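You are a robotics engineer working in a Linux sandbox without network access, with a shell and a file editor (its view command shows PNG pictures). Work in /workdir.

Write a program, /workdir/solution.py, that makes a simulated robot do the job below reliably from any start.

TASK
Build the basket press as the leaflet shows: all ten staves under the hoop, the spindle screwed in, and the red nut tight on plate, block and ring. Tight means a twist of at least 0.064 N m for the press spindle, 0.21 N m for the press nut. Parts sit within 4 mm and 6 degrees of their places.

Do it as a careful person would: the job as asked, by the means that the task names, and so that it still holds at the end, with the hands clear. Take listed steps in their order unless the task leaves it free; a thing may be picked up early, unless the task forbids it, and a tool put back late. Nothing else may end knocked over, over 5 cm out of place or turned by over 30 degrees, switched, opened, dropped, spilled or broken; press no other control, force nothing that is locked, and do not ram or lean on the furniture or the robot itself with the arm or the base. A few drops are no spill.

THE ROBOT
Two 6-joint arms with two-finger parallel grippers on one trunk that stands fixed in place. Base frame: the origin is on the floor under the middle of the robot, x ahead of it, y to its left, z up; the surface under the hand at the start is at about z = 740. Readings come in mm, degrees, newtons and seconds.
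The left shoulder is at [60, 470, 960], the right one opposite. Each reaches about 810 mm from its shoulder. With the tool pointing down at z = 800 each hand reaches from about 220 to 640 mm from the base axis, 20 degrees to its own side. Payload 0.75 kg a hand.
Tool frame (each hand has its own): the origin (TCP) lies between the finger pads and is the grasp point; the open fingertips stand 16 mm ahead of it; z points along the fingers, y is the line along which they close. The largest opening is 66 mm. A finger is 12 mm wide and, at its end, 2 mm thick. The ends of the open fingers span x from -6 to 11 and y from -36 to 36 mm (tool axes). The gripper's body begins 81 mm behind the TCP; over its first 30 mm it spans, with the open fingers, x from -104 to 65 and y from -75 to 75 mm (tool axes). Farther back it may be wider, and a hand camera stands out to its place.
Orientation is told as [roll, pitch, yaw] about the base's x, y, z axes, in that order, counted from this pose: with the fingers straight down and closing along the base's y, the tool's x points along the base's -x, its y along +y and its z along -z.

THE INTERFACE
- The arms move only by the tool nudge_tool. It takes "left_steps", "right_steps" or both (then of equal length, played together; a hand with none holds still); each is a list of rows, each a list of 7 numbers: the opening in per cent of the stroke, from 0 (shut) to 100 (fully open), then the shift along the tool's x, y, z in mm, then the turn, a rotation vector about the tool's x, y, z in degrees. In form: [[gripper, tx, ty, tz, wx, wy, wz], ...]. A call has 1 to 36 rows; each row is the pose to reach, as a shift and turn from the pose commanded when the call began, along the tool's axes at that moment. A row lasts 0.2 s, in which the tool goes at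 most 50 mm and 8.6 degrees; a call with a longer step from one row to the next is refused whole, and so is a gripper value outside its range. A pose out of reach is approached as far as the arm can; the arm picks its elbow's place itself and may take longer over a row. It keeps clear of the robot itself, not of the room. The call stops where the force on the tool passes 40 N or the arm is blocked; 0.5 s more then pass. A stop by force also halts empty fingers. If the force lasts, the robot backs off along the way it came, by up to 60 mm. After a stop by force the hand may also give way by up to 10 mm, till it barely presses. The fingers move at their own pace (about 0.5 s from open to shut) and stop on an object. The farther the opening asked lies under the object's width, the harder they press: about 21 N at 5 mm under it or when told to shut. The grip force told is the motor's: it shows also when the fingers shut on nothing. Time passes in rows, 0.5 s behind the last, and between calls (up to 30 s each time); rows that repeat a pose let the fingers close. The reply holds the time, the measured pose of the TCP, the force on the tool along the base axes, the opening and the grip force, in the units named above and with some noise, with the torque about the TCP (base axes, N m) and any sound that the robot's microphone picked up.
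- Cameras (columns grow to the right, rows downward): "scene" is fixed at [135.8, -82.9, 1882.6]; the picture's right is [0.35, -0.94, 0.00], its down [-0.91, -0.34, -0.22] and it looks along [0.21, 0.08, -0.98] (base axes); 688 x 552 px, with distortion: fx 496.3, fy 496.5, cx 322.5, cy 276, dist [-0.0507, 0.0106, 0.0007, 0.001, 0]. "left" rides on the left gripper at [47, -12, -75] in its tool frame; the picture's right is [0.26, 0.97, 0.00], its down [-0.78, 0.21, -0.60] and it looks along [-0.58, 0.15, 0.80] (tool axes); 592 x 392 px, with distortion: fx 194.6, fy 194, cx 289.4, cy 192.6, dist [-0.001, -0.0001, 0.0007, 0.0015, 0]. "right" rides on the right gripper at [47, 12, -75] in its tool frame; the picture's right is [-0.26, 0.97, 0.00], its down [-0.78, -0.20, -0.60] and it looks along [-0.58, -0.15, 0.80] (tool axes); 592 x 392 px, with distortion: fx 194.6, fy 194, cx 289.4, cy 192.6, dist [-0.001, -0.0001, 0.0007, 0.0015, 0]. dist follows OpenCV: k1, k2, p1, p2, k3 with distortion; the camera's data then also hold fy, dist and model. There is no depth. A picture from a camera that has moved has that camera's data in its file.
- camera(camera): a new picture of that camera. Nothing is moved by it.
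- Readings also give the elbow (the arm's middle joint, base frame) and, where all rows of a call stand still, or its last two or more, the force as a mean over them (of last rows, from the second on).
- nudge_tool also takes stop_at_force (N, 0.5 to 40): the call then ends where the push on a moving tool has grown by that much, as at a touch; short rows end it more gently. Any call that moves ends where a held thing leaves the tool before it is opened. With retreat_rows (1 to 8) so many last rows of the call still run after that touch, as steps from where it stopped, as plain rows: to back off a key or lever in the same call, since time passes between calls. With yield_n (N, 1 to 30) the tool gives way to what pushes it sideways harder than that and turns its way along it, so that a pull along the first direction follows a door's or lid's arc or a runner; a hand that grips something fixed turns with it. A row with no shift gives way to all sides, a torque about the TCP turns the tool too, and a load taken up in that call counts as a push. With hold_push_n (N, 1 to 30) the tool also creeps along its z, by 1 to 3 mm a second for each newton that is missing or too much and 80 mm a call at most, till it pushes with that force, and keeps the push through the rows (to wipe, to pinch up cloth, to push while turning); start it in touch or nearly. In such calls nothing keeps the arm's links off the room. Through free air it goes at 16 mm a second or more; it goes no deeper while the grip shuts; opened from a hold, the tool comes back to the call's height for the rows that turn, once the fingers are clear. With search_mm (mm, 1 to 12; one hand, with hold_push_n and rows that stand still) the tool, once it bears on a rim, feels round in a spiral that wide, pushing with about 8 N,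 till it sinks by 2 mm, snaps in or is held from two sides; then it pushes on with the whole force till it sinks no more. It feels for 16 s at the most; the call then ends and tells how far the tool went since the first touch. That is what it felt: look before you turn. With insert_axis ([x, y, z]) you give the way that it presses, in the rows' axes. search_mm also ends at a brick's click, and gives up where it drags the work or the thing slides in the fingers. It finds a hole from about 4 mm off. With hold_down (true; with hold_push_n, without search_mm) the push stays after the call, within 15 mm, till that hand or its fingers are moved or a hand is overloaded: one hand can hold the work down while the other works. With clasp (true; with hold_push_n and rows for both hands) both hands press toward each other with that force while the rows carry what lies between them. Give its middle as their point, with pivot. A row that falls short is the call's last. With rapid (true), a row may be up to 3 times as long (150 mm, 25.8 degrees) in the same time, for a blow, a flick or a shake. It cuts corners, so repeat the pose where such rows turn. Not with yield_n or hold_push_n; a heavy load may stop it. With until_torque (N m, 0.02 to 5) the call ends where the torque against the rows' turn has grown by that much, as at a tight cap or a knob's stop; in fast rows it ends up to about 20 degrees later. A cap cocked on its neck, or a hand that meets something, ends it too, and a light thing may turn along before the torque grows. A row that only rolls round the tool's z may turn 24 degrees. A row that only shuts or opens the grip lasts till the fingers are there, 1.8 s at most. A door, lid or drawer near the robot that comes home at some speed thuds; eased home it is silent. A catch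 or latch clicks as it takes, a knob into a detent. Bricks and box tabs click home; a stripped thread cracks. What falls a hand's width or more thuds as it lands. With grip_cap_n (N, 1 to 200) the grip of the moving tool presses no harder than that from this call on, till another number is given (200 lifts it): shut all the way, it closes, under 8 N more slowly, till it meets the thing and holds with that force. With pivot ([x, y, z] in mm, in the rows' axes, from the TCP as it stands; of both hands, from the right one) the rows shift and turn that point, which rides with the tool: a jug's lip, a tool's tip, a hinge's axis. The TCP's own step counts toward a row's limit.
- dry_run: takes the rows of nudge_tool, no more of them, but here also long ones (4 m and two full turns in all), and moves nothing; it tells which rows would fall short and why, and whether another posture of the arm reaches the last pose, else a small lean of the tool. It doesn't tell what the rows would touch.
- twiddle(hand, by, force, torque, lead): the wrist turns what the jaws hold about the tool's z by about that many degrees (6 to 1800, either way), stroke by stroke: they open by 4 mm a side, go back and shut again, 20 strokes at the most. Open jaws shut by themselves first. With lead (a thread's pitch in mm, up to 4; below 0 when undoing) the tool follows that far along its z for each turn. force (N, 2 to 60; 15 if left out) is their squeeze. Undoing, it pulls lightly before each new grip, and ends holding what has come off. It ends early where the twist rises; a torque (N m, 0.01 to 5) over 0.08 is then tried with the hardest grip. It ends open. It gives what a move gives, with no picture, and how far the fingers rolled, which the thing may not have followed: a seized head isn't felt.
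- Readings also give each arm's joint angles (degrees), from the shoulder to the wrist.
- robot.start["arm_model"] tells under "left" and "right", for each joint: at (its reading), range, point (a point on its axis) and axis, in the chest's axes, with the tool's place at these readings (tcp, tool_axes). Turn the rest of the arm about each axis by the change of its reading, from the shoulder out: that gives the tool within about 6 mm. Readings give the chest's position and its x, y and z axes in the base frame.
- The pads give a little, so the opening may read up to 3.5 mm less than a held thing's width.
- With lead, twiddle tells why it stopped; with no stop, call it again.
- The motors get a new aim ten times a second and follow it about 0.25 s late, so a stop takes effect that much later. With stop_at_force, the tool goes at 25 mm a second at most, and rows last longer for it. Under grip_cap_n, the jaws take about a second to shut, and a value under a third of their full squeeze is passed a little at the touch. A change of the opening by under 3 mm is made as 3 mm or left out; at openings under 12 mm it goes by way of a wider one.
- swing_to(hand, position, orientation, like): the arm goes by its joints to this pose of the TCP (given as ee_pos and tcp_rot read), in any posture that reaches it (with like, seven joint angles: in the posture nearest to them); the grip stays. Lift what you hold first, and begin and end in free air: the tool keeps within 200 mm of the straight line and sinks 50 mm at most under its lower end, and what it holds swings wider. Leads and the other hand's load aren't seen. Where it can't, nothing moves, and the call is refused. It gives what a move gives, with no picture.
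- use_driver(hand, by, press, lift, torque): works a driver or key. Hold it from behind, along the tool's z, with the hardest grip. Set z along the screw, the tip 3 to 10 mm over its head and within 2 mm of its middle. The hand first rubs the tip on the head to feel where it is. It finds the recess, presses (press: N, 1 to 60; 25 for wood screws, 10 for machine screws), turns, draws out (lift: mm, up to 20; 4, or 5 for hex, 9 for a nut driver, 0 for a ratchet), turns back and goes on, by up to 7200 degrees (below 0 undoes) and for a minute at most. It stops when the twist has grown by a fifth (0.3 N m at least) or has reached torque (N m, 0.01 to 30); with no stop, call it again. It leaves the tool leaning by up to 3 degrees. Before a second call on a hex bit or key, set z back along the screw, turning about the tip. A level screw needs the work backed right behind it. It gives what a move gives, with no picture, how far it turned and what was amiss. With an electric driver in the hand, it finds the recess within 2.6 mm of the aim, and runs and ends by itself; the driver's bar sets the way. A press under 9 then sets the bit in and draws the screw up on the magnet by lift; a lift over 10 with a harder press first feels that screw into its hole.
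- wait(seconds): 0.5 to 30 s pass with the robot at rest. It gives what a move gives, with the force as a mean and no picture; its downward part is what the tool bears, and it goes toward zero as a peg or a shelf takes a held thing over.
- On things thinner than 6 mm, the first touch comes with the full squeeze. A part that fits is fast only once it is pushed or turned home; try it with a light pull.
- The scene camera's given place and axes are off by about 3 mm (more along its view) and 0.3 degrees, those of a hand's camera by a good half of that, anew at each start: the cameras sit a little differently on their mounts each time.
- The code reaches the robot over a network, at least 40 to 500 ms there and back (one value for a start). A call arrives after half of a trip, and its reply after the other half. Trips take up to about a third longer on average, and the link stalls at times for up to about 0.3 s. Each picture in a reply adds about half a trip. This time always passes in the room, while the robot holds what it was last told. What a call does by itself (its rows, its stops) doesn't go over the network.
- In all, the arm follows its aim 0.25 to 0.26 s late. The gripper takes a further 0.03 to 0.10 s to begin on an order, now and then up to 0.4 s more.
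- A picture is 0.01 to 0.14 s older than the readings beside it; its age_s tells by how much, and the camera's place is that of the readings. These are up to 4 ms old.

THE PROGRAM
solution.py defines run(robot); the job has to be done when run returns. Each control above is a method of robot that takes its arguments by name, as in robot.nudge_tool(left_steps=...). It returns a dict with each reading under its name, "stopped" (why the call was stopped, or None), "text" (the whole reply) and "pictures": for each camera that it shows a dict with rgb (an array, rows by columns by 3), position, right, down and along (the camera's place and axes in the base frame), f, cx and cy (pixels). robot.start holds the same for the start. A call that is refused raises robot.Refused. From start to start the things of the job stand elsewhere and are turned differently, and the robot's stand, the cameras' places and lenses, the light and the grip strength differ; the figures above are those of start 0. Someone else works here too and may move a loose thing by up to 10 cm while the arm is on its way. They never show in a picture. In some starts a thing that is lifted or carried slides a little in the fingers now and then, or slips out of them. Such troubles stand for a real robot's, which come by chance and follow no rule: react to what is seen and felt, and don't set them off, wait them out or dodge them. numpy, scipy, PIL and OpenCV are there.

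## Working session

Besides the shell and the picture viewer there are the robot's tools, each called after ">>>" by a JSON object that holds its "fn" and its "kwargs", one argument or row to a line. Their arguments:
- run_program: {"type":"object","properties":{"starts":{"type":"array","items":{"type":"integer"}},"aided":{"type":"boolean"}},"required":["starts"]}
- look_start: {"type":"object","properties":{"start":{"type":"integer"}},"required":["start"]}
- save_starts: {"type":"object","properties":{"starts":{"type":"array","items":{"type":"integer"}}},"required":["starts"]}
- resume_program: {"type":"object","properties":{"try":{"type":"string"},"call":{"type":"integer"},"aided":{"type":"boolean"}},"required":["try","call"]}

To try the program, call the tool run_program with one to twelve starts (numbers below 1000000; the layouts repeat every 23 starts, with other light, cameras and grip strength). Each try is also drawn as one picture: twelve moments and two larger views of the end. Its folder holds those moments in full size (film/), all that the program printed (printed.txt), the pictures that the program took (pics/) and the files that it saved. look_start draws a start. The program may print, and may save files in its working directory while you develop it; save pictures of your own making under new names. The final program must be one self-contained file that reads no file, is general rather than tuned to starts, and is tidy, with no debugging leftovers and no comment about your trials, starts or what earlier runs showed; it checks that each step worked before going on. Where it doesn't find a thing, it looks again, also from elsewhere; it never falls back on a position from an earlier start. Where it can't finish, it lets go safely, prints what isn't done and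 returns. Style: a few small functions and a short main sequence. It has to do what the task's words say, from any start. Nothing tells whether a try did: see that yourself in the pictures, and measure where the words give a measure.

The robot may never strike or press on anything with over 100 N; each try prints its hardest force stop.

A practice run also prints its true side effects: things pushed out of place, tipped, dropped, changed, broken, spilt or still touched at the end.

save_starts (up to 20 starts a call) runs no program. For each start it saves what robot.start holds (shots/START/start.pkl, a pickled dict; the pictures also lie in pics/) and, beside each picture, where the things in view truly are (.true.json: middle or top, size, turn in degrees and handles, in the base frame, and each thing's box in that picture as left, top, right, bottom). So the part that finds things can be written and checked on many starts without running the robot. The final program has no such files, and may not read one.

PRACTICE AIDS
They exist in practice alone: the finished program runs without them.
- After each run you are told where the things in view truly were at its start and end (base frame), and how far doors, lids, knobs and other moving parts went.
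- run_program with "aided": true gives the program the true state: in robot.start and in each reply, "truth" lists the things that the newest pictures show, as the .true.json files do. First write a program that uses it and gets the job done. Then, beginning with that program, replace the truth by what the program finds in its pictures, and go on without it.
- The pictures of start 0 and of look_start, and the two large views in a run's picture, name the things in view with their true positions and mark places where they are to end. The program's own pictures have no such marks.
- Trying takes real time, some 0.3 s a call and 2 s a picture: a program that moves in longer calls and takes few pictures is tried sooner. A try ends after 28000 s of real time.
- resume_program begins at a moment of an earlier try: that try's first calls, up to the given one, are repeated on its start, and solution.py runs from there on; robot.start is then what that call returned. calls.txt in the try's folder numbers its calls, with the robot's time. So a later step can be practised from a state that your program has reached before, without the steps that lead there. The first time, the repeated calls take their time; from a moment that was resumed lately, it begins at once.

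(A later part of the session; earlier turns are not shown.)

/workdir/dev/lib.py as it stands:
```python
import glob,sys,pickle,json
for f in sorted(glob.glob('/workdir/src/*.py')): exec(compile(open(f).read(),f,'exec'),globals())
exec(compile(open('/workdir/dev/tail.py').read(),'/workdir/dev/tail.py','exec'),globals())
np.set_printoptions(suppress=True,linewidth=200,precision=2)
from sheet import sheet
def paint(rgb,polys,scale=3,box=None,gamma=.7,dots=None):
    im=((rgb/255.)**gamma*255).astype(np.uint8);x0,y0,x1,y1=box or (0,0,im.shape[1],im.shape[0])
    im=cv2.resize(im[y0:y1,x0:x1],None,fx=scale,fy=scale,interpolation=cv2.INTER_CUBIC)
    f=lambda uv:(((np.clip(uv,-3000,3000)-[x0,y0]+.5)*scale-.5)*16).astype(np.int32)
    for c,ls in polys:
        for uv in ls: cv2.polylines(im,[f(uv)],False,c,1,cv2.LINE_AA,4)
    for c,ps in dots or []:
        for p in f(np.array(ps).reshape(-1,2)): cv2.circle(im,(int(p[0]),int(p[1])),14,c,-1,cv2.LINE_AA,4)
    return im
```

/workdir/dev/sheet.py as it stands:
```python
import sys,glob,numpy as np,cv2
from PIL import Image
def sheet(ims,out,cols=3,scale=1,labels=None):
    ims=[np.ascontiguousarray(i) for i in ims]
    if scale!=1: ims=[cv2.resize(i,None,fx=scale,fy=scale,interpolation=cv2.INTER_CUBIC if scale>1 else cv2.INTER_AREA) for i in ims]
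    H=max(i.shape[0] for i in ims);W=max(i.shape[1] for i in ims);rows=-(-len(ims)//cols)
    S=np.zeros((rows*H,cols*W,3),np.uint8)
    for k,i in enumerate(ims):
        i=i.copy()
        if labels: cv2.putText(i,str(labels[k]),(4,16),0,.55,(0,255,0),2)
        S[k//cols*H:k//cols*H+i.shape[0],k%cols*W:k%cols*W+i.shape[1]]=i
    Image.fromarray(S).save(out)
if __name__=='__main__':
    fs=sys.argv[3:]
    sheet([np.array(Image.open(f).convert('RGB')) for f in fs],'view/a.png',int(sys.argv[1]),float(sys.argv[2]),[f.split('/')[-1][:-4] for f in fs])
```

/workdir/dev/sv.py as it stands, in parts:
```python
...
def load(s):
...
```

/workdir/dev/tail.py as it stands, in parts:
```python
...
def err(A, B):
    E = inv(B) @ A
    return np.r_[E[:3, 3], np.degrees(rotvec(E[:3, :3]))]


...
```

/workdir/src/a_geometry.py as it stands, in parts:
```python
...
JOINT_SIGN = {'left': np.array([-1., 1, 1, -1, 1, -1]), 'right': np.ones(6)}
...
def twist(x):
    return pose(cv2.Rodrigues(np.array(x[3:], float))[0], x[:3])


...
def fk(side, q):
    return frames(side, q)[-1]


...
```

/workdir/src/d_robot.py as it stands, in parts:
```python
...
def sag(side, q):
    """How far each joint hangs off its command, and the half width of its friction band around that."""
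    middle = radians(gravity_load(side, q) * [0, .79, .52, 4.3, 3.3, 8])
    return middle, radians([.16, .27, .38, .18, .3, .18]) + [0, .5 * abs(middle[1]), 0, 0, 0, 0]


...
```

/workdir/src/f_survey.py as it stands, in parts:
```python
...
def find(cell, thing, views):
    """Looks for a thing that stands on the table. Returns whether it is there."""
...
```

```bash
cd /workdir && export OMP_NUM_THREADS=1 OPENBLAS_NUM_THREADS=1 && python3 - <<'E'
import pickle,numpy as np
np.set_printoptions(suppress=True,linewidth=200,precision=1)
log=pickle.load(open('runs/035_start32/log.pkl','rb'))
for n,name,k,r in log:
    if 749<=n<=782 and 'right_steps' in k:
        print(n,np.array(k['right_steps'])[-1,1:],len(k['right_steps']),np.array(r['right_ee_pos']),np.array(r['right_joint angles']),np.array(r['right_tcp_rot']))
E
```

```text
749 [ -17.2 -145.8   84.9   -0.3    0.8    0.9] 28 [541.3  27.4 982.4] [ 38.1  46.1   0.   48.3  41.   46.3 -51.9] [  3.7 -53.2  69.8]
751 [ 7.6  1.6 11.7  0.1 -0.3 -1.7] 6 [541.3  32.3 965.8] [ 38.4  47.8   0.   48.3  42.   45.2 -54.7] [  2.2 -53.2  72.1]
753 [ 5.4 -0.1  4.4  0.   0.   0.4] 4 [542.3  32.9 960.3] [ 38.4  48.    0.   49.3  43.   43.9 -55.7] [  2.1 -53.6  71.8]
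756 [26.4  0.4  9.8  0.   0.   0. ] 14 [539.8  26.5 928.1] [ 38.1  48.2   0.   54.8  47.   40.6 -61.7] [  2.2 -53.   72. ]
757 [ 5.8 -2.3  0.6  0.   0.   0. ] 4 [538.3  25.8 924.1] [ 38.   48.2   0.   55.6  47.9  40.3 -63.1] [  2.  -53.   72.4]
758 [ 2.4 -3.  -1.3  0.   0.   0. ] 3 [540.7  21.5 921. ] [ 37.5  48.2   0.   56.1  48.5  40.3 -63.9] [  2.2 -52.9  72.2]
759 [-32.9   6.4  -9.9  -0.5   0.5   0.2] 2 [539.2  31.4 954.1] [ 38.4  48.    0.   49.8  42.8  44.6 -55.7] [  3.  -52.6  71.5]
762 [25.8 -5.7 12.1  0.   0.   0. ] 12 [543.3  26.1 930.9] [ 37.7  49.1   0.   52.4  46.1  42.4 -60.6] [  2.4 -52.7  72.2]
763 [-6.5  0.5 -9.   0.   0.   0. ] 4 [542.6  24.2 928.8] [ 37.6  49.1   0.   52.5  45.4  42.8 -59.7] [  3.2 -52.1  71.4]
764 [ 8.6 -1.1  6.3  0.   0.   0. ] 3 [541.7  24.5 925.3] [ 37.6  49.1   0.   53.2  46.4  42.3 -61.1] [  3.  -52.3  71.9]
765 [-28.3   6.4 -11.2  -0.1   0.2   0.1] 2 [539.2  31.1 943. ] [ 38.5  49.    0.   49.6  42.1  44.7 -54.6] [  4.2 -51.5  70.1]
768 [ 17.6 -11.8   6.9   0.    0.    0. ] 9 [547.5  25.3 939.3] [ 37.4  49.7   0.   49.3  44.1  44.7 -57.9] [  3.  -52.4  71.7]
769 [2.1 3.8 0.9 0.  0.  0. ] 7 [545.7  23.8 929.8] [ 37.4  49.8   0.   50.8  44.6  43.9 -58.4] [  3.7 -51.8  70.9]
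770 [4.  1.  2.3 0.  0.  0. ] 4 [543.8  23.3 922.5] [ 37.5  49.8   0.   52.1  45.4  43.1 -59.6] [  3.9 -51.6  70.8]
773 [ 5.5 -2.9  3.2  0.   0.   0. ] 2 [544.4  23.8 923.5] [ 37.4  49.8   0.   52.2  46.1  42.8 -60.6] [  3.3 -52.2  71.6]
774 [-5.  -0.5 -3.2  0.   0.   0. ] 2 [545.9  22.5 925. ] [ 37.3  49.8   0.   51.9  45.6  43.  -59.9] [  3.6 -52.   71. ]
775 [-1.2  4.4  0.5  0.   0.   0. ] 2 [544.5  24.  924.4] [ 37.5  49.8   0.   52.   45.6  42.9 -59.7] [  3.7 -52.   70.9]
778 [ 2.  -3.5  2.3  0.   0.   0. ] 2 [545.4  24.7 927.4] [ 37.5  49.7   0.   51.6  45.5  42.9 -59.7] [  3.3 -52.3  71.2]
779 [ 0.7  3.3 -0.   0.   0.   0. ] 3 [544.6  24.5 925.1] [ 37.5  49.8   0.   52.   45.7  42.7 -60.1] [  3.3 -52.2  71.3]
780 [-4.3 -1.2 -3.8  0.   0.   0. ] 2 [543.5  24.3 923.8] [ 37.6  49.7   0.   52.   45.3  43.  -59.3] [  3.9 -51.7  70.7]
781 [10.3  2.4  8.6  0.   0.   0. ] 3 [544.1  24.7 921.4] [ 37.6  49.8   0.   52.7  46.2  42.  -60.6] [  3.3 -52.2  71.1]
782 [ 2.6 -2.2  4.3  0.   0.   0. ] 3 [543.1  27.7 920.9] [ 37.9  49.9   0.   52.6  46.4  41.7 -61.9] [  1.6 -52.5  73.2]
```

```bash
cd /workdir && export OMP_NUM_THREADS=1 OPENBLAS_NUM_THREADS=1 && cat dev/moves.py | head -30; for f in runs/035_start*/o.txt; do awk -v f=$f '/plan /{k=$3;p=$4;first=1} /align/{if(first){gsub(/[\[\]]/," ");z=$5; if(z>8||z<-8) print substr(f,6,11),$1,k,p,$3,$4,$5,$6,$7,$8; first=0}}' $f; done
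```

```text
"moves.py RUN [first last]: when the true things moved"
import sys,pickle,numpy as np
log=pickle.load(open(f'/workdir/runs/{sys.argv[1]}/log.pkl','rb'));a,b=map(int,sys.argv[2:4]) if len(sys.argv)>2 else (0,9999)
last=None
for n,name,k,r in log:
    t=r.get('truth')
    if not t or not a<=n<=b: continue
    s=[(x['name'],tuple(np.round(x['centre']).astype(int).tolist()),round(x['yaw'])) for x in t]
    if last is not None:
        new=[x for x in s if all(x[0]!=y[0] or np.linalg.norm(np.subtract(x[1],y[1]))>1.5 for y in last)]
        if new: print(n,name,' '.join('%s%s/%d'%(x[0].split()[-1],x[1],x[2]) for x in new).replace(', ',','))
        last=[y for y in last if all(x[0]!=y[0] or np.linalg.norm(np.subtract(x[1],y[1]))>25 for x in s)]+s
    else: last=s
035_start24 69 stave L11/w28/t50/z104/d0 10.8 -0.4 35.3 0.6 -4.3 -0.4
035_start24 129 stave L4/w28/t20/z104/d0 8.6 6.7 34.9 3.2 -3.5 0.1
035_start24 179 stave L3/w10/t20/z96/d0 -2.9 -11.7 29.7 -4.2 1.3 0.1
035_start25 545 hoop R10/w16/t30/z22/d8 -1.9 -6. -14.4 -1.4 0.6 0.5
035_start30 767 block R3/w52/t40/z24/d3 1.9 1.3 9. -0. -0.8 -0.
035_start32 306 stave R3/w10/t40/z97/d0 6.9 4.5 35.9 1.8 -4.7 0.1
035_start32 408 stave R2/w10/t40/z97/d0 -0.3 7.5 34.1 3.5 -0.8 0.1
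035_start32 755 spindle R11/w13/t50/z136/d0 9.5 2. 37. 0.4 -4. -0.4
```

```bash
cd /workdir && export OMP_NUM_THREADS=1 OPENBLAS_NUM_THREADS=1 && cat > dev/drift.py <<'E'
"drift.py RUN side [a b]: readings minus (my record of the command + sag), after long calls"
from lib import *
run,side=sys.argv[1:3];a,b=map(int,sys.argv[3:5]) if len(sys.argv)>3 else (0,9999)
log=pickle.load(open(f'/workdir/runs/{run}/log.pkl','rb'));start=pickle.load(open(f'/workdir/runs/{run}/start.pkl','rb'))
Q=lambda r:radians(np.delete(r[side+'_joint angles'],2))*JOINT_SIGN[side]
q=Q(start);aim=fk(side,q-sag(side,q)[0])
for n,name,k,r in log:
    rows=k.get(side+'_steps')
    if not rows: continue
    q=Q(r);aim=aim@twist(np.r_[rows[-1][1:4],radians(rows[-1][4:])]);want=fk(side,q-sag(side,q)[0])
    if r['stopped']: aim=want
    odd=[l for l in r['text'].split('\n') if l and not l.startswith(('left_','right_','time','chest'))]
    if a<=n<=b and (len(rows)>8 or odd): print(n,len(rows),np.degrees(q).round(),err(aim,want).round(1),odd or '')
E
python3 dev/drift.py 035_start24 left 0 260
```

```text
1 11 [-19. -26. 109.  -0.  97. -18.] [ 2.8  1.7 -0.5  0.2 -0.  -0.1] ["left joints allow a turn about the tool's z of: [190.0, -150.0]"]
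4 9 [-20.  -4. 110.  -1.  79. -12.] [-0.6 -1.   3.7 -0.1  0.5  0. ] ["left joints allow a turn about the tool's z of: [180.0, -160.0]"]
6 6 [-18.  -2. 110.   4.  51. -12.] [ 2.6  2.   4.4 -0.3  0.4  0. ] ["left joints allow a turn about the tool's z of: [180.0, -160.0]"]
8 21 [-49.  25.  72.  15.  67. -44.] [-0.7 -2.   2.9 -0.4 -0.1 -0.1] ["left joints allow a turn about the tool's z of: [220.0, -130.0]"]
10 6 [-50.  26.  69.  -4.  90. -42.] [ 0.7 -2.9  2.1 -0.3  0.3  0.4] ["left joints allow a turn about the tool's z of: [210.0, -130.0]"]
12 27 [-18. -26. 109.  -0.  96. -18.] [ 2.2  2.8 -0.6 -0.4 -0.1 -0.2] ["left joints allow a turn about the tool's z of: [190.0, -150.0]"]
22 33 [-55.  13. 132. 125.  29. -85.] [ 3.2 -5.8  0.7  0.9  0.1  0.9] ["left joints allow a turn about the tool's z of: [260.0, -90.0]"]
24 36 [-28.  26.  78.   3.  60.  86.] [0.7 2.1 1.9 0.3 0.  0. ] ["left joints allow a turn about the tool's z of: [90.0, -260.0]"]
25 14 [-19.  39.  62. -34.  70. 138.] [ 2.6 -0.6  3.   0.3 -0.1 -0.1] ["left joints allow a turn about the tool's z of: [30.0, -310.0]"]
27 36 [-82.  46.  81.  79.  74. 110.] [-6.4  5.6  1.4  0.3 -0.   1.1] ["left joints allow a turn about the tool's z of: [60.0, 0.0]"]
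28 2 [-82.  47.  81.  79.  74. 110.] [-35.7  32.5  12.6   0.5  -1.5   5.3] ["left hand out of reach, approached as far as the arm can: row 1 (row 1: the arm would meet the robot's body; short by 19.0 mm and 2.0 degrees)", "left joints allow a turn about the tool's z of: [60.0, 0.0]"]
30 35 [-31.  40.  43. -15.  87.  -5.] [ 4.4  6.1 37.2 -4.1  3.1  0.2] ["left joints allow a turn about the tool's z of: [180.0, -170.0]"]
32 33 [-12. -27. 109.  -4.  97. -12.] [ 2.3 -8.1  6.9 -4.8  0.4 -0.4] ["left joints allow a turn about the tool's z of: [180.0, -160.0]"]
44 3 [-12. -28. 110.  -4.  97. -12.] [ 0.2 -9.3  6.3 -4.7  0.3  0. ] ["left joints allow a turn about the tool's z of: [180.0, -160.0]"]
45 33 [ -37.   33.   85.   59.   53. -102.] [18.2  4.2 18.3 -2.7 -2.   3.8] ["left joints allow a turn about the tool's z of: [270.0, -70.0]"]
47 5 [ -34.   37.   82.   60.   50. -102.] [15.5  5.8 18.2 -2.6 -2.   3.5] ["left joints allow a turn about the tool's z of: [270.0, -70.0]"]
49 2 [ -34.   37.   82.   59.   51. -101.] [17.4  6.4 17.7 -2.6 -2.2  4. ] ["left joints allow a turn about the tool's z of: [270.0, -70.0]"]
51 8 [ -34.   38.   83.   62.   49. -105.] [20.3 12.7 20.4 -3.1 -1.7  4.1] ["left joints allow a turn about the tool's z of: [280.0, -70.0]"]
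52 3 [ -34.   39.   84.   62.   49. -106.] [21.6 11.4 18.1 -2.8 -1.7  4.2] ["left joints allow a turn about the tool's z of: [280.0, -70.0]"]
53 2 [ -34.   39.   84.   62.   49. -105.] [15.9  9.3 17.6 -2.7 -1.8  3.7] ["left joints allow a turn about the tool's z of: [280.0, -70.0]"]
54 4 [ -33.   40.   84.   63.   48. -105.] [14.7 10.1 19.5 -2.8 -2.   3.5] ["left joints allow a turn about the tool's z of: [280.0, -70.0]"]
55 3 [ -33.   40.   83.   63.   48. -105.] [13.7  9.  17.8 -2.8 -1.8  3.6] ["left joints allow a turn about the tool's z of: [280.0, -70.0]"]
56 5 [ -32.   41.   82.   64.   47. -105.] [15.5 10.  18.5 -2.8 -1.5  3.6] ["left joints allow a turn about the tool's z of: [280.0, -70.0]"]
57 3 [ -32.   41.   82.   64.   47. -105.] [15.3  9.9 18.5 -2.8 -1.6  3.5] ["left joints allow a turn about the tool's z of: [280.0, -70.0]"]
58 11 [-32.  38.  82.  60.  49. -99.] [ 3.5  4.6  7.5 -2.2 -2.4  2.8] ["left joints allow a turn about the tool's z of: [270.0, -70.0]"]
59 3 [-32.  38.  82.  59.  49. -99.] [ 5.   3.3  9.7 -2.1 -2.4  2.6] ["left joints allow a turn about the tool's z of: [270.0, -70.0]"]
60 3 [-32.  38.  81.  59.  49. -99.] [13.2  3.9 13.9 -2.5 -2.1  3.3] ["left joints allow a turn about the tool's z of: [270.0, -70.0]"]
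61 3 [-32.  32.  79.  52.  51. -92.] [ 3.3  0.6  5.1 -1.8 -2.4  2.1] ["left joints allow a turn about the tool's z of: [260.0, -80.0]"]
63 23 [-47.  52.  38.  38.  57. -62.] [38.   3.  30.7 -3.5  1.   4. ] ["left joints allow a turn about the tool's z of: [230.0, -110.0]"]
65 6 [-48.  53.  38.  39.  56. -64.] [36.5  4.8 29.3 -3.4  0.6  3.9] ["left joints allow a turn about the tool's z of: [240.0, -110.0]"]
67 5 [-48.  53.  39.  39.  55. -64.] [35.2  5.9 28.7 -3.3  0.5  4. ] ["left joints allow a turn about the tool's z of: [240.0, -110.0]"]
70 14 [-47.  53.  45.  41.  52. -67.] [27.3  5.4 20.9 -2.6  0.1  3.4] ["left joints allow a turn about the tool's z of: [240.0, -100.0]"]
71 5 [-47.  53.  46.  42.  51. -69.] [30.4  7.5 23.4 -2.8  0.3  3.6] ["left joints allow a turn about the tool's z of: [240.0, -100.0]"]
72 3 [-47.  53.  47.  42.  50. -69.] [25.9  8.9 21.6 -2.8  0.2  3.3] ["left joints allow a turn about the tool's z of: [240.0, -100.0]"]
73 2 [-48.  54.  38.  38.  56. -64.] [34.7  5.4 29.1 -3.4  0.6  3.9] ["left joints allow a turn about the tool's z of: [240.0, -110.0]"]
76 14 [-47.  54.  43.  40.  53. -67.] [32.7  8.3 26.8 -3.2  0.4  3.7] ["left joints allow a turn about the tool's z of: [240.0, -100.0]"]
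77 6 [-47.  54.  45.  41.  52. -68.] [31.   8.3 24.6 -3.1  0.3  3.6] ["left joints allow a turn about the tool's z of: [240.0, -100.0]"]
78 3 [-47.  54.  45.  41.  51. -68.] [24.   8.5 21.2 -2.8  0.1  3.3] ["left joints allow a turn about the tool's z of: [240.0, -100.0]"]
79 2 [-48.  54.  38.  39.  56. -65.] [30.2  4.8 26.6 -3.3  0.2  3.8] ["left joints allow a turn about the tool's z of: [240.0, -110.0]"]
82 13 [-47.  54.  42.  41.  53. -67.] [35.3  9.6 28.6 -3.6  0.6  4.1] ["left joints allow a turn about the tool's z of: [240.0, -100.0]"]
83 7 [-47.  54.  44.  41.  52. -68.] [25.8  7.7 21.8 -3.  -0.1  3.5] ["left joints allow a turn about the tool's z of: [240.0, -100.0]"]
84 3 [-47.  54.  45.  41.  52. -68.] [21.2  7.1 18.9 -2.7 -0.2  3.4] ["left joints allow a turn about the tool's z of: [240.0, -100.0]"]
87 2 [-47.  54.  45.  41.  51. -68.] [25.7  8.2 23.3 -3.  -0.1  3.5] ["left joints allow a turn about the tool's z of: [240.0, -100.0]"]
88 2 [-47.  54.  45.  41.  51. -68.] [27.   6.7 20.9 -3.1 -0.   3.6] ["left joints allow a turn about the tool's z of: [240.0, -100.0]"]
89 2 [-47.  54.  45.  41.  51. -69.] [27.2  6.3 20.8 -3.1 -0.   3.7] ["left joints allow a turn about the tool's z of: [240.0, -100.0]"]
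90 3 [-47.  54.  45.  42.  51. -70.] [36.2  8.3 29.7 -3.2  0.5  4. ] ["left joints allow a turn about the tool's z of: [240.0, -100.0]"]
91 3 [-47.  54.  45.  42.  50. -70.] [37.3  9.9 31.1 -3.5  0.7  4.1] ["left joints allow a turn about the tool's z of: [240.0, -100.0]"]
92 3 [-47.  54.  45.  43.  50. -71.] [37.1 10.3 28.2 -3.5  0.6  4.3] ["left joints allow a turn about the tool's z of: [240.0, -100.0]"]
93 3 [-47.  55.  45.  43.  50. -71.] [40.8 10.8 31.9 -3.5  1.   4. ] ["left joints allow a turn about the tool's z of: [240.0, -100.0]"]
94 3 [-47.  55.  45.  44.  50. -71.] [42.6 12.6 31.1 -3.6  1.3  3.8] ["left joints allow a turn about the tool's z of: [240.0, -100.0]"]
95 3 [-47.  55.  45.  44.  49. -71.] [44.9  9.  31.6 -3.3  1.4  3.6] ["left joints allow a turn about the tool's z of: [240.0, -100.0]"]
96 3 [-47.  56.  45.  44.  49. -71.] [45.7  9.2 31.3 -3.3  1.4  3.3] ["left joints allow a turn about the tool's z of: [240.0, -100.0]"]
97 4 [-47.  56.  45.  45.  48. -71.] [45.9 11.1 32.3 -3.4  1.6  2.8] ["left joints allow a turn about the tool's z of: [240.0, -100.0]"]
98 3 [-47.  56.  45.  45.  48. -72.] [50.7  9.3 32.  -3.4  1.8  2.9] ["left joints allow a turn about the tool's z of: [240.0, -100.0]"]
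99 2 [-47.  56.  45.  45.  48. -72.] [52.7 10.4 33.6 -3.4  2.   2.7] ["left joints allow a turn about the tool's z of: [250.0, -100.0]"]
100 2 [-47.  57.  45.  46.  48. -72.] [53.7 12.  34.7 -3.5  2.1  2.4] ["left joints allow a turn about the tool's z of: [250.0, -100.0]"]
103 1 [-47.  57.  45.  46.  48. -72.] [48.4 11.3 30.5 -3.5  2.1  2.4] ["left joints allow a turn about the tool's z of: [240.0, -100.0]"]
104 3 [-47.  57.  45.  46.  48. -72.] [47.3 10.6 29.9 -3.4  2.   2.3] ["left joints allow a turn about the tool's z of: [240.0, -100.0]"]
105 4 [-46.  59.  28.  36.  57. -61.] [35.5 10.1 29.  -3.3  0.6  3.7] ["left joints allow a turn about the tool's z of: [230.0, -110.0]"]
109 3 [-46.  59.  27.  36.  57. -61.] [36.3 10.7 29.5 -3.4  0.6  3.9] ["left joints allow a turn about the tool's z of: [230.0, -110.0]"]
110 36 [-17.  33.  62.  -3.  81.  93.] [ 1.  -3.2  9.6  1.8  4.1  0.6] ["left joints allow a turn about the tool's z of: [80.0, -260.0]"]
111 9 [ -8.  33.  73. -15.  91. 146.] [ 2.1 -4.8  5.7  3.6  1.9 -1.3] ["left joints allow a turn about the tool's z of: [30.0, -320.0]"]
113 5 [ -9.  34.  77. -16.  86. 146.] [ 7.4 -8.4 18.4  4.6  1.3 -1.8] ["left joints allow a turn about the tool's z of: [30.0, -320.0]"]
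115 2 [ -9.  34.  77. -16.  85. 146.] [ 7.3 -7.8 16.3  4.8  1.4 -1.6] ["left joints allow a turn about the tool's z of: [30.0, -320.0]"]
117 5 [ -8.  34.  78. -16.  84. 147.] [  9.  -10.6  17.7   4.8   1.1  -1.5] ["left joints allow a turn about the tool's z of: [20.0, -320.0]"]
118 3 [ -8.  34.  78. -16.  84. 147.] [  9.8 -11.7  16.4   4.8   1.1  -1.6] ["left joints allow a turn about the tool's z of: [20.0, -320.0]"]
119 5 [ -8.  34.  80. -15.  82. 147.] [ 7.  -9.9 17.8  4.7  0.9 -1.5] ["left joints allow a turn about the tool's z of: [20.0, -320.0]"]
120 5 [ -9.  35.  81. -16.  80. 147.] [ 6.3 -9.5 17.2  4.6  0.9 -1.3] ["left joints allow a turn about the tool's z of: [20.0, -320.0]"]
121 3 [ -9.  35.  82. -16.  80. 147.] [ 6.6 -9.2 16.7  4.6  1.  -1.4] ["left joints allow a turn about the tool's z of: [20.0, -320.0]"]
122 11 [ -8.  34.  78. -15.  86. 147.] [ 5.1 -6.1  2.2  3.7  2.6 -1.5] ["left joints allow a turn about the tool's z of: [20.0, -320.0]"]
123 3 [ -9.  34.  78. -15.  86. 146.] [ 5.4 -3.   3.5  3.5  2.6 -1.4] ["left joints allow a turn about the tool's z of: [30.0, -320.0]"]
124 3 [-10.  27.  84. -20.  86. 146.] [ 3.7 -4.2  7.9  3.4  2.  -1.6] ["left joints allow a turn about the tool's z of: [20.0, -320.0]"]
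126 36 [-43.  32.  67.   3.  56.  -9.] [15.6  1.7 35.3 -3.1  2.9  1.4] ["left joints allow a turn about the tool's z of: [180.0, -160.0]"]
128 6 [-43.  32.  69.   3.  53.  -9.] [22.6  2.6 37.6 -3.3  4.   1.8] ["left joints allow a turn about the tool's z of: [180.0, -160.0]"]
130 14 [-43.  33.  73.   3.  48.  -8.] [25.6  6.3 35.9 -3.1  4.   1.6] ["left joints allow a turn about the tool's z of: [180.0, -160.0]"]
131 4 [-42.  33.  75.   3.  47.  -8.] [23.   5.1 32.7 -3.1  3.5  1.7] ["left joints allow a turn about the tool's z of: [180.0, -160.0]"]
132 2 [-42.  33.  75.   3.  47.  -8.] [23.2  2.6 33.3 -3.1  3.5  1.8] ["left joints allow a turn about the tool's z of: [180.0, -160.0]"]
133 2 [-43.  33.  68.   3.  54.  -9.] [17.2  1.  32.3 -3.4  3.1  1.9] ["left joints allow a turn about the tool's z of: [180.0, -160.0]"]
135 12 [-43.  33.  73.   3.  48.  -8.] [25.8  5.6 37.6 -3.3  4.1  1.9] ["left joints allow a turn about the tool's z of: [180.0, -160.0]"]
136 5 [-43.  33.  74.   3.  47.  -8.] [22.6  5.9 32.7 -3.2  3.5  1.7] ["left joints allow a turn about the tool's z of: [180.0, -160.0]"]
137 2 [-43.  33.  75.   3.  47.  -8.] [22.7  4.  32.9 -3.2  3.5  1.7] ["left joints allow a turn about the tool's z of: [180.0, -160.0]"]
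138 2 [-43.  33.  69.   3.  53.  -9.] [14.3  0.3 28.8 -3.1  3.1  1.7] ["left joints allow a turn about the tool's z of: [180.0, -160.0]"]
140 11 [-43.  33.  72.   3.  49.  -8.] [25.5  4.7 37.2 -3.2  4.   1.4] ["left joints allow a turn about the tool's z of: [180.0, -160.0]"]
141 7 [-43.  33.  74.   3.  47.  -8.] [22.3  5.5 32.2 -3.2  3.4  1.3] ["left joints allow a turn about the tool's z of: [180.0, -160.0]"]
143 2 [-43.  33.  75.   3.  47.  -8.] [23.2  5.6 33.2 -3.2  3.6  1.3] ["left joints allow a turn about the tool's z of: [180.0, -160.0]"]
144 3 [-43.  33.  75.   3.  46.  -8.] [26.2  6.3 36.2 -3.3  4.   1.3] ["left joints allow a turn about the tool's z of: [180.0, -160.0]"]
145 3 [-42.  33.  76.   3.  45.  -8.] [26.6  4.4 36.8 -3.2  4.   1.3] ["left joints allow a turn about the tool's z of: [180.0, -160.0]"]
146 3 [-42.  34.  76.   3.  44.  -8.] [27.1  5.1 36.6 -3.2  4.1  1.3] ["left joints allow a turn about the tool's z of: [180.0, -160.0]"]
147 3 [-42.  34.  76.   3.  44.  -8.] [26.9  5.2 36.6 -3.2  4.   1.4] ["left joints allow a turn about the tool's z of: [180.0, -160.0]"]
148 3 [-42.  34.  76.   3.  43.  -8.] [27.1  5.6 36.6 -3.3  4.   1.5] ["left joints allow a turn about the tool's z of: [180.0, -160.0]"]
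149 4 [-43.  35.  77.   3.  43.  -8.] [24.6  5.2 36.4 -3.2  3.9  1.4] ["left joints allow a turn about the tool's z of: [180.0, -160.0]"]
150 2 [-43.  35.  77.   3.  42.  -8.] [29.4  5.9 35.7 -3.2  4.2  1.3] ["left joints allow a turn about the tool's z of: [180.0, -160.0]"]
151 2 [-43.  35.  76.   3.  42.  -8.] [29.6  6.6 39.8 -3.3  4.4  1.2] ["left joints allow a turn about the tool's z of: [180.0, -160.0]"]
152 2 [-43.  35.  76.   3.  42.  -8.] [31.3  6.5 40.3 -3.2  4.7  1.2] ["left joints allow a turn about the tool's z of: [180.0, -160.0]"]
153 2 [-43.  35.  76.   3.  42.  -8.] [33.8  7.1 41.7 -3.3  5.   1.1] ["left joints allow a turn about the tool's z of: [180.0, -160.0]"]
155 1 [-43.  35.  76.   3.  42.  -8.] [29.1  6.8 34.8 -3.2  4.7  1.1] ["left joints allow a turn about the tool's z of: [180.0, -160.0]"]
156 3 [-43.  35.  76.   4.  42.  -8.] [29.2  6.5 34.8 -3.1  4.7  1. ] ["left joints allow a turn about the tool's z of: [180.0, -160.0]"]
157 4 [-42.  26.  79.  -1.  44.  -6.] [16.7  3.5 21.1 -2.9  2.8  1.6] ["left joints allow a turn about the tool's z of: [180.0, -170.0]"]
159 3 [-42.  26.  80.  -1.  44.  -6.] [14.9  3.3 20.9 -2.9  2.6  1.6] ["left joints allow a turn about the tool's z of: [180.0, -170.0]"]
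160 26 [ -18.   27.   84.   10.   84. -140.] [ 0.7 -0.8 18.   1.5 -4.9 -0.3] ["left joints allow a turn about the tool's z of: [310.0, -30.0]"]
162 4 [ -18.   28.   87.   11.   80. -140.] [-2.1 -0.5 18.6  1.5 -5.1 -0.3] ["left joints allow a turn about the tool's z of: [310.0, -30.0]"]
164 2 [ -18.   28.   87.   11.   80. -140.] [-2.3 -0.9 16.8  1.5 -5.2 -0.4] ["left joints allow a turn about the tool's z of: [310.0, -30.0]"]
166 5 [ -18.   28.   88.   11.   79. -140.] [-4.3 -2.7 17.4  1.5 -5.  -0.4] ["left joints allow a turn about the tool's z of: [310.0, -30.0]"]
167 7 [ -17.   29.   89.   11.   76. -140.] [-6.2 -2.9 19.2  1.3 -5.1 -0.6] ["left joints allow a turn about the tool's z of: [310.0, -30.0]"]
168 2 [ -17.   29.   90.   11.   76. -140.] [-6.2 -3.1 18.7  1.3 -5.1 -0.5] ["left joints allow a turn about the tool's z of: [310.0, -30.0]"]
169 6 [ -17.   30.   91.   11.   73. -140.] [-7.4 -3.1 18.   1.3 -5.1 -0.7] ["left joints allow a turn about the tool's z of: [310.0, -30.0]"]
170 2 [ -16.   30.   91.   11.   74. -140.] [-5.1 -5.8 12.4  1.8 -4.6 -0.6] ["left joints allow a turn about the tool's z of: [310.0, -30.0]"]
171 2 [ -16.   30.   91.   11.   74. -140.] [-2.2 -4.1 12.9  1.8 -4.6 -0.5] ["left joints allow a turn about the tool's z of: [310.0, -30.0]"]
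172 3 [ -17.   30.   91.   12.   74. -140.] [-2.4 -3.5 12.8  1.5 -4.4 -0.3] ["left joints allow a turn about the tool's z of: [310.0, -30.0]"]
173 11 [ -17.   28.   88.   12.   80. -139.] [-3.9 -5.5  0.8  2.3 -3.1 -0.8] ["left joints allow a turn about the tool's z of: [310.0, -30.0]"]
174 3 [ -15.   24.   86.    8.   85. -135.] [-1.1 -3.1  1.2  2.3 -3.4 -1. ] ["left joints allow a turn about the tool's z of: [310.0, -40.0]"]
176 31 [-41.  52.  30.  12.  87. -59.] [13.6  5.2 40.5 -5.2 -0.5  1.8] ["left joints allow a turn about the tool's z of: [230.0, -110.0]"]
178 5 [-43.  51.  34.  12.  84. -62.] [11.5  6.9 37.2 -5.  -1.   1.7] ["left joints allow a turn about the tool's z of: [230.0, -110.0]"]
180 12 [-42.  50.  41.  13.  80. -62.] [ 5.   5.6 23.1 -3.8 -1.5  1.3] ["left joints allow a turn about the tool's z of: [230.0, -110.0]"]
181 3 [-42.  50.  42.  13.  79. -63.] [ 7.5  5.7 25.5 -4.1 -1.4  1.4] ["left joints allow a turn about the tool's z of: [230.0, -110.0]"]
182 2 [-42.  50.  42.  13.  79. -63.] [ 3.5  6.9 22.8 -3.9 -1.5  1.2] ["left joints allow a turn about the tool's z of: [230.0, -110.0]"]
183 2 [-43.  51.  35.  13.  84. -62.] [12.   4.3 38.2 -4.7 -0.8  1.8] ["left joints allow a turn about the tool's z of: [230.0, -110.0]"]
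185 13 [-42.  51.  40.  13.  80. -62.] [ 6.7  6.7 27.5 -3.9 -1.3  1.2] ["left joints allow a turn about the tool's z of: [230.0, -110.0]"]
186 3 [-42.  50.  43.  13.  78. -63.] [ 5.   6.2 23.1 -3.6 -1.6  1. ] ["left joints allow a turn about the tool's z of: [230.0, -110.0]"]
187 3 [-42.  50.  43.  13.  79. -63.] [ 3.7  5.  21.1 -3.5 -1.6  1. ] ["left joints allow a turn about the tool's z of: [230.0, -110.0]"]
188 1 [-43.  50.  36.  13.  84. -62.] [12.4  3.6 37.  -4.7 -0.9  1.5] ["left joints allow a turn about the tool's z of: [230.0, -110.0]"]
190 13 [-42.  51.  40.  13.  80. -63.] [ 6.1  7.4 26.8 -4.  -1.3  1.2] ["left joints allow a turn about the tool's z of: [230.0, -110.0]"]
191 4 [-42.  50.  43.  13.  79. -63.] [ 4.   7.7 23.3 -3.7 -1.6  1. ] ["left joints allow a turn about the tool's z of: [230.0, -110.0]"]
192 2 [-42.  50.  43.  13.  79. -63.] [ 2.1  4.6 19.1 -3.2 -1.8  1.1] ["left joints allow a turn about the tool's z of: [230.0, -110.0]"]
194 2 [-42.  50.  43.  13.  79. -63.] [ 7.8  4.6 26.2 -3.8 -1.5  1.4] ["left joints allow a turn about the tool's z of: [230.0, -110.0]"]
196 2 [-42.  50.  42.  13.  79. -63.] [ 4.5  4.9 23.7 -3.6 -1.6  1.3] ["left joints allow a turn about the tool's z of: [230.0, -110.0]"]
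197 2 [-43.  50.  42.  13.  79. -63.] [ 8.5  5.3 30.8 -4.  -1.3  1.4] ["left joints allow a turn about the tool's z of: [230.0, -110.0]"]
198 2 [-42.  50.  43.  13.  78. -63.] [ 5.6  6.3 25.3 -3.7 -1.4  1.5] ["left joints allow a turn about the tool's z of: [230.0, -110.0]"]
199 3 [-42.  50.  43.  13.  78. -64.] [ 9.6  6.7 28.8 -4.1 -1.3  1.6] ["left joints allow a turn about the tool's z of: [230.0, -110.0]"]
200 3 [-42.  50.  44.  13.  77. -64.] [ 7.4  9.2 30.8 -4.2 -1.3  1.3] ["left joints allow a turn about the tool's z of: [230.0, -110.0]"]
201 3 [-42.  50.  45.  13.  76. -64.] [ 7.4  9.1 31.2 -4.3 -1.2  1.3] ["left joints allow a turn about the tool's z of: [230.0, -110.0]"]
202 3 [-42.  50.  46.  13.  75. -64.] [ 8.4 10.4 33.5 -4.4 -1.1  1.1] ["left joints allow a turn about the tool's z of: [240.0, -110.0]"]
203 3 [-42.  50.  47.  13.  74. -64.] [ 9.2  9.6 33.3 -4.4 -1.1  1.2] ["left joints allow a turn about the tool's z of: [240.0, -110.0]"]
204 3 [-42.  50.  48.  13.  73. -64.] [11.2 11.5 37.2 -4.6 -0.7  1.1] ["left joints allow a turn about the tool's z of: [240.0, -110.0]"]
205 2 [-43.  50.  48.  14.  72. -64.] [11.6 12.6 39.8 -4.8 -0.6  1. ] ["left joints allow a turn about the tool's z of: [240.0, -110.0]"]
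206 2 [-43.  49.  49.  14.  72. -64.] [13.8 13.8 42.6 -5.2 -0.3  1. ] ["left joints allow a turn about the tool's z of: [240.0, -110.0]"]
207 2 [-43.  49.  49.  14.  71. -64.] [14.7 14.  44.9 -5.2 -0.2  1. ] ["left joints allow a turn about the tool's z of: [240.0, -110.0]"]
209 1 [-43.  49.  49.  14.  71. -64.] [12.5 13.1 38.7 -5.1 -0.3  1. ] ["left joints allow a turn about the tool's z of: [240.0, -110.0]"]
210 3 [-43.  49.  49.  14.  71. -64.] [12.9 13.6 39.1 -5.2 -0.2  1. ] ["left joints allow a turn about the tool's z of: [240.0, -110.0]"]
211 5 [-42.  45.  42.  10.  80. -62.] [ 5.1  2.6 18.8 -3.  -1.5  1.1] ["left joints allow a turn about the tool's z of: [230.0, -110.0]"]
213 36 [-12. -27. 109.  -4.  97. -12.] [ 2.4 -8.8  8.4 -4.4  0.5  0.1] ["left joints allow a turn about the tool's z of: [180.0, -160.0]"]
214 3 [-12. -28. 109.  -5.  97. -12.] [ 0.4 -9.3  8.  -4.6  0.5  0.1] ["left joints allow a turn about the tool's z of: [180.0, -160.0]"]
215 36 [-30.  42.  42. -15.  86.  51.] [ 7.9 -0.5 35.6  0.1  4.7  0.1] ["left joints allow a turn about the tool's z of: [120.0, -220.0]"]
216 1 [-31.  44.  40. -15.  85.  53.] [10.4 -0.8 36.6  0.5  4.8  0.3] ["left joints allow a turn about the tool's z of: [120.0, -220.0]"]
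218 3 [-31.  44.  39. -15.  85.  53.] [11.3 -1.  35.6  0.4  4.9 -0.1] ["left joints allow a turn about the tool's z of: [120.0, -220.0]"]
219 25 [-44.  45.  41.  16.  81. -64.] [17.6  5.3 42.9 -5.4 -0.5  2.1] ["left joints allow a turn about the tool's z of: [240.0, -110.0]"]
221 7 [-44.  47.  43.  16.  78. -65.] [14.2  4.8 38.8 -4.5 -1.1  2. ] ["left joints allow a turn about the tool's z of: [240.0, -110.0]"]
223 4 [-44.  47.  43.  16.  78. -65.] [14.2  6.5 38.5 -5.  -0.9  1.9] ["left joints allow a turn about the tool's z of: [240.0, -110.0]"]
225 13 [-44.  47.  48.  17.  73. -66.] [15.2 10.1 38.6 -5.  -0.8  2. ] ["left joints allow a turn about the tool's z of: [240.0, -100.0]"]
226 4 [-44.  47.  49.  17.  72. -67.] [16.1 13.2 39.7 -5.3 -0.4  1.8] ["left joints allow a turn about the tool's z of: [240.0, -100.0]"]
227 3 [-44.  46.  51.  17.  70. -67.] [17.2 15.8 43.6 -5.7  0.   1.7] ["left joints allow a turn about the tool's z of: [240.0, -100.0]"]
228 6 [-45.  45.  53.  18.  67. -68.] [25.  25.2 57.9 -7.4  1.   2.1] ["left joints allow a turn about the tool's z of: [240.0, -100.0]"]
229 7 [-45.  44.  55.  18.  65. -68.] [27.6 32.  65.4 -8.3  1.6  1.9] ["left joints allow a turn about the tool's z of: [240.0, -100.0]"]
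230 7 [-45.  43.  58.  19.  62. -69.] [ 35.2  44.4  75.2 -10.    2.7   1.9] ["left joints allow a turn about the tool's z of: [240.0, -100.0]"]
231 10 [-45.  43.  59.  20.  60. -70.] [0. 0. 0. 0. 0. 0.] ["left joints allow a turn about the tool's z of: [240.0, -100.0]", 'stops so far: 1, the hardest at 42 N', 'stopped in row 5 (left hand): the force on the tool passed its limit at 42 N (the readings are from after the stop); the commanded pose is now the measured one']
232 3 [-45.  42.  54.  18.  66. -67.] [ -6.5  -4.6 -14.9   1.6  -0.8  -0.6] ["left joints allow a turn about the tool's z of: [240.0, -100.0]", 'stops so far: 1, the hardest at 42 N']
233 33 [-19. -25. 109.   0.  97. -19.] [ 3.3  1.2  1.4  0.5 -0.3  0.2] ["left joints allow a turn about the tool's z of: [190.0, -150.0]", 'stops so far: 1, the hardest at 42 N']
234 3 [-19. -26. 109.   0.  97. -19.] [ 1.6  0.7  1.3  0.5 -0.2  0.2] ["left joints allow a turn about the tool's z of: [190.0, -150.0]", 'stops so far: 1, the hardest at 42 N']
235 29 [-38.  37.  61.   1.  69.   1.] [-2.1 -2.7  2.9 -0.1 -0.4  0.8] ["left joints allow a turn about the tool's z of: [170.0, -170.0]", 'stops so far: 1, the hardest at 42 N']
237 3 [-38.  37.  60.   1.  69.   2.] [ 0.3 -3.1  3.4  0.   0.1  0.3] ["left joints allow a turn about the tool's z of: [170.0, -170.0]", 'stops so far: 1, the hardest at 42 N']
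238 16 [-45.  51.  37.  19.  84. -64.] [ 4.7 -2.9  3.7 -0.  -0.1  0.3] ["left joints allow a turn about the tool's z of: [240.0, -110.0]", 'stops so far: 1, the hardest at 42 N']
240 4 [-45.  51.  44.  20.  78. -66.] [ 1.2 -1.9 -2.4  0.3 -0.2  0.1] ["left joints allow a turn about the tool's z of: [240.0, -110.0]", 'stops so far: 1, the hardest at 42 N']
242 4 [-45.  51.  45.  20.  76. -67.] [ 1.7 -2.3 -1.4  0.2 -0.2  0.2] ["left joints allow a turn about the tool's z of: [240.0, -100.0]", 'stops so far: 1, the hardest at 42 N']
243 2 [-45.  51.  45.  20.  76. -67.] [ 3.7 -2.9  1.3 -0.  -0.2  0.4] ["left joints allow a turn about the tool's z of: [240.0, -100.0]", 'stops so far: 1, the hardest at 42 N']
244 4 [-45.  51.  46.  20.  75. -67.] [ 5.7 -1.2  5.6 -0.5  0.   0.6] ["left joints allow a turn about the tool's z of: [240.0, -100.0]", 'stops so far: 1, the hardest at 42 N']
245 3 [-45.  51.  47.  20.  74. -67.] [ 4.6 -2.1  3.  -0.2 -0.1  0.5] ["left joints allow a turn about the tool's z of: [240.0, -100.0]", 'stops so far: 1, the hardest at 42 N']
246 3 [-45.  51.  47.  20.  74. -67.] [ 3.6 -1.8  2.4 -0.1 -0.1  0.4] ["left joints allow a turn about the tool's z of: [240.0, -100.0]", 'stops so far: 1, the hardest at 42 N']
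247 11 [-45.  51.  39.  20.  82. -65.] [ 1.8 -3.5 -2.3  0.5 -0.1  0.4] ["left joints allow a turn about the tool's z of: [240.0, -110.0]", 'stops so far: 1, the hardest at 42 N']
248 5 [-45.  51.  40.  20.  81. -65.] [ 0.3  0.3 -2.2  0.2 -0.   0.3] ["left joints allow a turn about the tool's z of: [240.0, -110.0]", 'stops so far: 1, the hardest at 42 N']
249 3 [-44.  52.  32.  19.  87. -62.] [ 1.6 -2.5  2.4  0.   0.1  0.4] ["left joints allow a turn about the tool's z of: [230.0, -110.0]", 'stops so far: 1, the hardest at 42 N']
251 3 [-42.  51.  38.  16.  82. -55.] [ -2.8  -0.5 -10.3   1.   -0.5  -0. ] ["left joints allow a turn about the tool's z of: [230.0, -120.0]", 'stops so far: 1, the hardest at 42 N']
253 3 [-44.  50.  41.  16.  80. -58.] [ -2.7  -1.4 -11.1   1.1  -1.   -0.1] ["left joints allow a turn about the tool's z of: [230.0, -110.0]", 'stops so far: 1, the hardest at 42 N']
255 2 [-44.  50.  41.  16.  80. -58.] [ -5.8  -1.1 -12.2   1.2  -1.    0. ] ["left joints allow a turn about the tool's z of: [230.0, -110.0]", 'stops so far: 1, the hardest at 42 N']
256 2 [-44.  50.  41.  16.  79. -58.] [-0.8 -4.4 -6.4  1.  -0.9  0.2] ["left joints allow a turn about the tool's z of: [230.0, -110.0]", 'stops so far: 1, the hardest at 42 N']
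257 3 [-44.  50.  42.  16.  79. -58.] [-2.4 -1.1 -8.4  0.9 -0.8  0. ] ["left joints allow a turn about the tool's z of: [230.0, -110.0]", 'stops so far: 1, the hardest at 42 N']
258 3 [-44.  50.  43.  16.  78. -58.] [-2.5 -0.7 -7.2  0.8 -0.7 -0. ] ["left joints allow a turn about the tool's z of: [230.0, -110.0]", 'stops so far: 1, the hardest at 42 N']
259 3 [-44.  50.  44.  16.  77. -58.] [-1.9 -0.5 -6.3  0.7 -0.6 -0. ] ["left joints allow a turn about the tool's z of: [230.0, -110.0]", 'stops so far: 1, the hardest at 42 N']
260 3 [-44.  50.  45.  17.  76. -59.] [-0.8 -1.7 -4.6  0.8 -0.6  0. ] ["left joints allow a turn about the tool's z of: [230.0, -110.0]", 'stops so far: 1, the hardest at 42 N']
```

```bash
cd /workdir && export OMP_NUM_THREADS=1 OPENBLAS_NUM_THREADS=1 && sed -i "s/('left_','right_','time','chest')/('left_','right_','time','chest','left joints','right joints','stops so')/" dev/drift.py && python3 - <<'E'
import pickle,glob,numpy as np,collections
ext=collections.defaultdict(list)
for f in sorted(glob.glob('runs/0[23][0-9]_*/log.pkl')):
    log=pickle.load(open(f,'rb'))
    for n,name,k,r in log:
        if 'text' not in r: continue
        for l in r['text'].split('\n'):
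            if l.startswith(('left hand','right hand')):
                s=l.split()[0];print(f[5:16],n,np.round(r[s+'_joint angles']).astype(int).tolist(),np.round(r[s+'_ee_pos']).astype(int).tolist(),l[l.find('can:')+5:][:110])
        if name=='nudge_tool':
            s='left' if 'left_steps' in k else 'right';ext[s].append(r[s+'_joint angles'])
for s in ext: print(s,np.min(ext[s],0),np.max(ext[s],0),np.percentile(np.array(ext[s])[:,0],[99,99.9]))
E
```

```text
Traceback (most recent call last):
  File "<stdin>", line 5, in <module>
ValueError: not enough values to unpack (expected 4, got 3)
```

```bash
cd /workdir && export OMP_NUM_THREADS=1 OPENBLAS_NUM_THREADS=1 && cat > dev/short.py <<'E'
"rows that fell short, and stops"
import pickle,glob,numpy as np,collections,sys
ext=collections.defaultdict(list)
for f in sorted(sum((glob.glob(f'/workdir/runs/{r}_*/log.pkl') for r in sys.argv[1:]),[])):
    log=pickle.load(open(f,'rb'))
    for *n,name,k,r in log:
        if 'text' not in r: continue
        for l in r['text'].split('\n'):
            if l.startswith(('left hand','right hand')):
                s=l.split()[0];print(f.split('/')[-2],n,np.round(r[s+'_joint angles']).astype(int).tolist(),np.round(r[s+'_ee_pos']).astype(int).tolist(),l[l.find('can:')+5:][:110])
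        if name=='nudge_tool':
            s='left' if 'left_steps' in k else 'right';ext[s].append(r[s+'_joint angles'])
for s in ext: print(s,np.min(ext[s],0),np.max(ext[s],0),np.percentile(np.array(ext[s])[:,0],[99,99.9]))
E
python3 dev/short.py '02[5-9]' '03[0-9]' | head -50
```

```text
031_start1 [30] [83, 46, 0, 82, -80, 74, -109] [313, -18, 874] row 1 (row 1: the arm would meet the robot's body; short by 24.0 mm and 3.0 degrees)
035_start24 [28] [82, 47, 0, 81, -79, 74, -110] [315, -16, 871] row 1 (row 1: the arm would meet the robot's body; short by 19.0 mm and 2.0 degrees)
035_start27 [29] [81, 43, 0, 89, -77, 76, -104] [319, 24, 873] row 2 (row 2: the arm would meet the robot's body; short by 22.0 mm and 2.0 degrees)
035_start32 [44] [83, 52, 0, 69, -77, 72, -116] [310, 65, 870] row 16 (row 16: the arm would meet the robot's body; short by 14.0 mm and 2.0 degrees)
036_start47 [34] [80, 49, 0, 82, -76, 75, -104] [330, 10, 846] row 8 (row 8: the arm would meet the robot's body; short by 14.0 mm and 5.0 degrees)
036_start47 [160] [40, 60, 0, 15, 7, 88, -22] [535, 45, 940] row 14 (row 14: the arm is stretched; short by 4.0 mm and 0.0 degrees)
036_start50 [30] [82, 43, 0, 90, -77, 75, -104] [316, 24, 873] row 2 (row 2: the arm would meet the robot's body; short by 24.0 mm and 3.0 degrees)
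036_start54 [124] [37, 56, 0, 13, 18, 97, -42] [508, 58, 1004] row 14 (row 14: the arm is stretched; short by 4.0 mm and 0.0 degrees)
036_start64 [41] [84, 51, 0, 71, -76, 70, -113] [301, 67, 871] row 28 (row 28: the arm would meet the robot's body; short by 4.0 mm and 0.0 degrees)
left [ -29.8  -58.9    0.    12.5 -140.1   14.6 -152.3] [ 82.7  66.2   0.  153.4 135.1 114.7 153. ] [70.6 80.6]
right [ -11.2  -42.1    0.    19.6 -139.1   13.  -155.2] [ 92.9  68.3   0.  153.3 135.3 100.9 153.1] [72.296 79.3  ]
```

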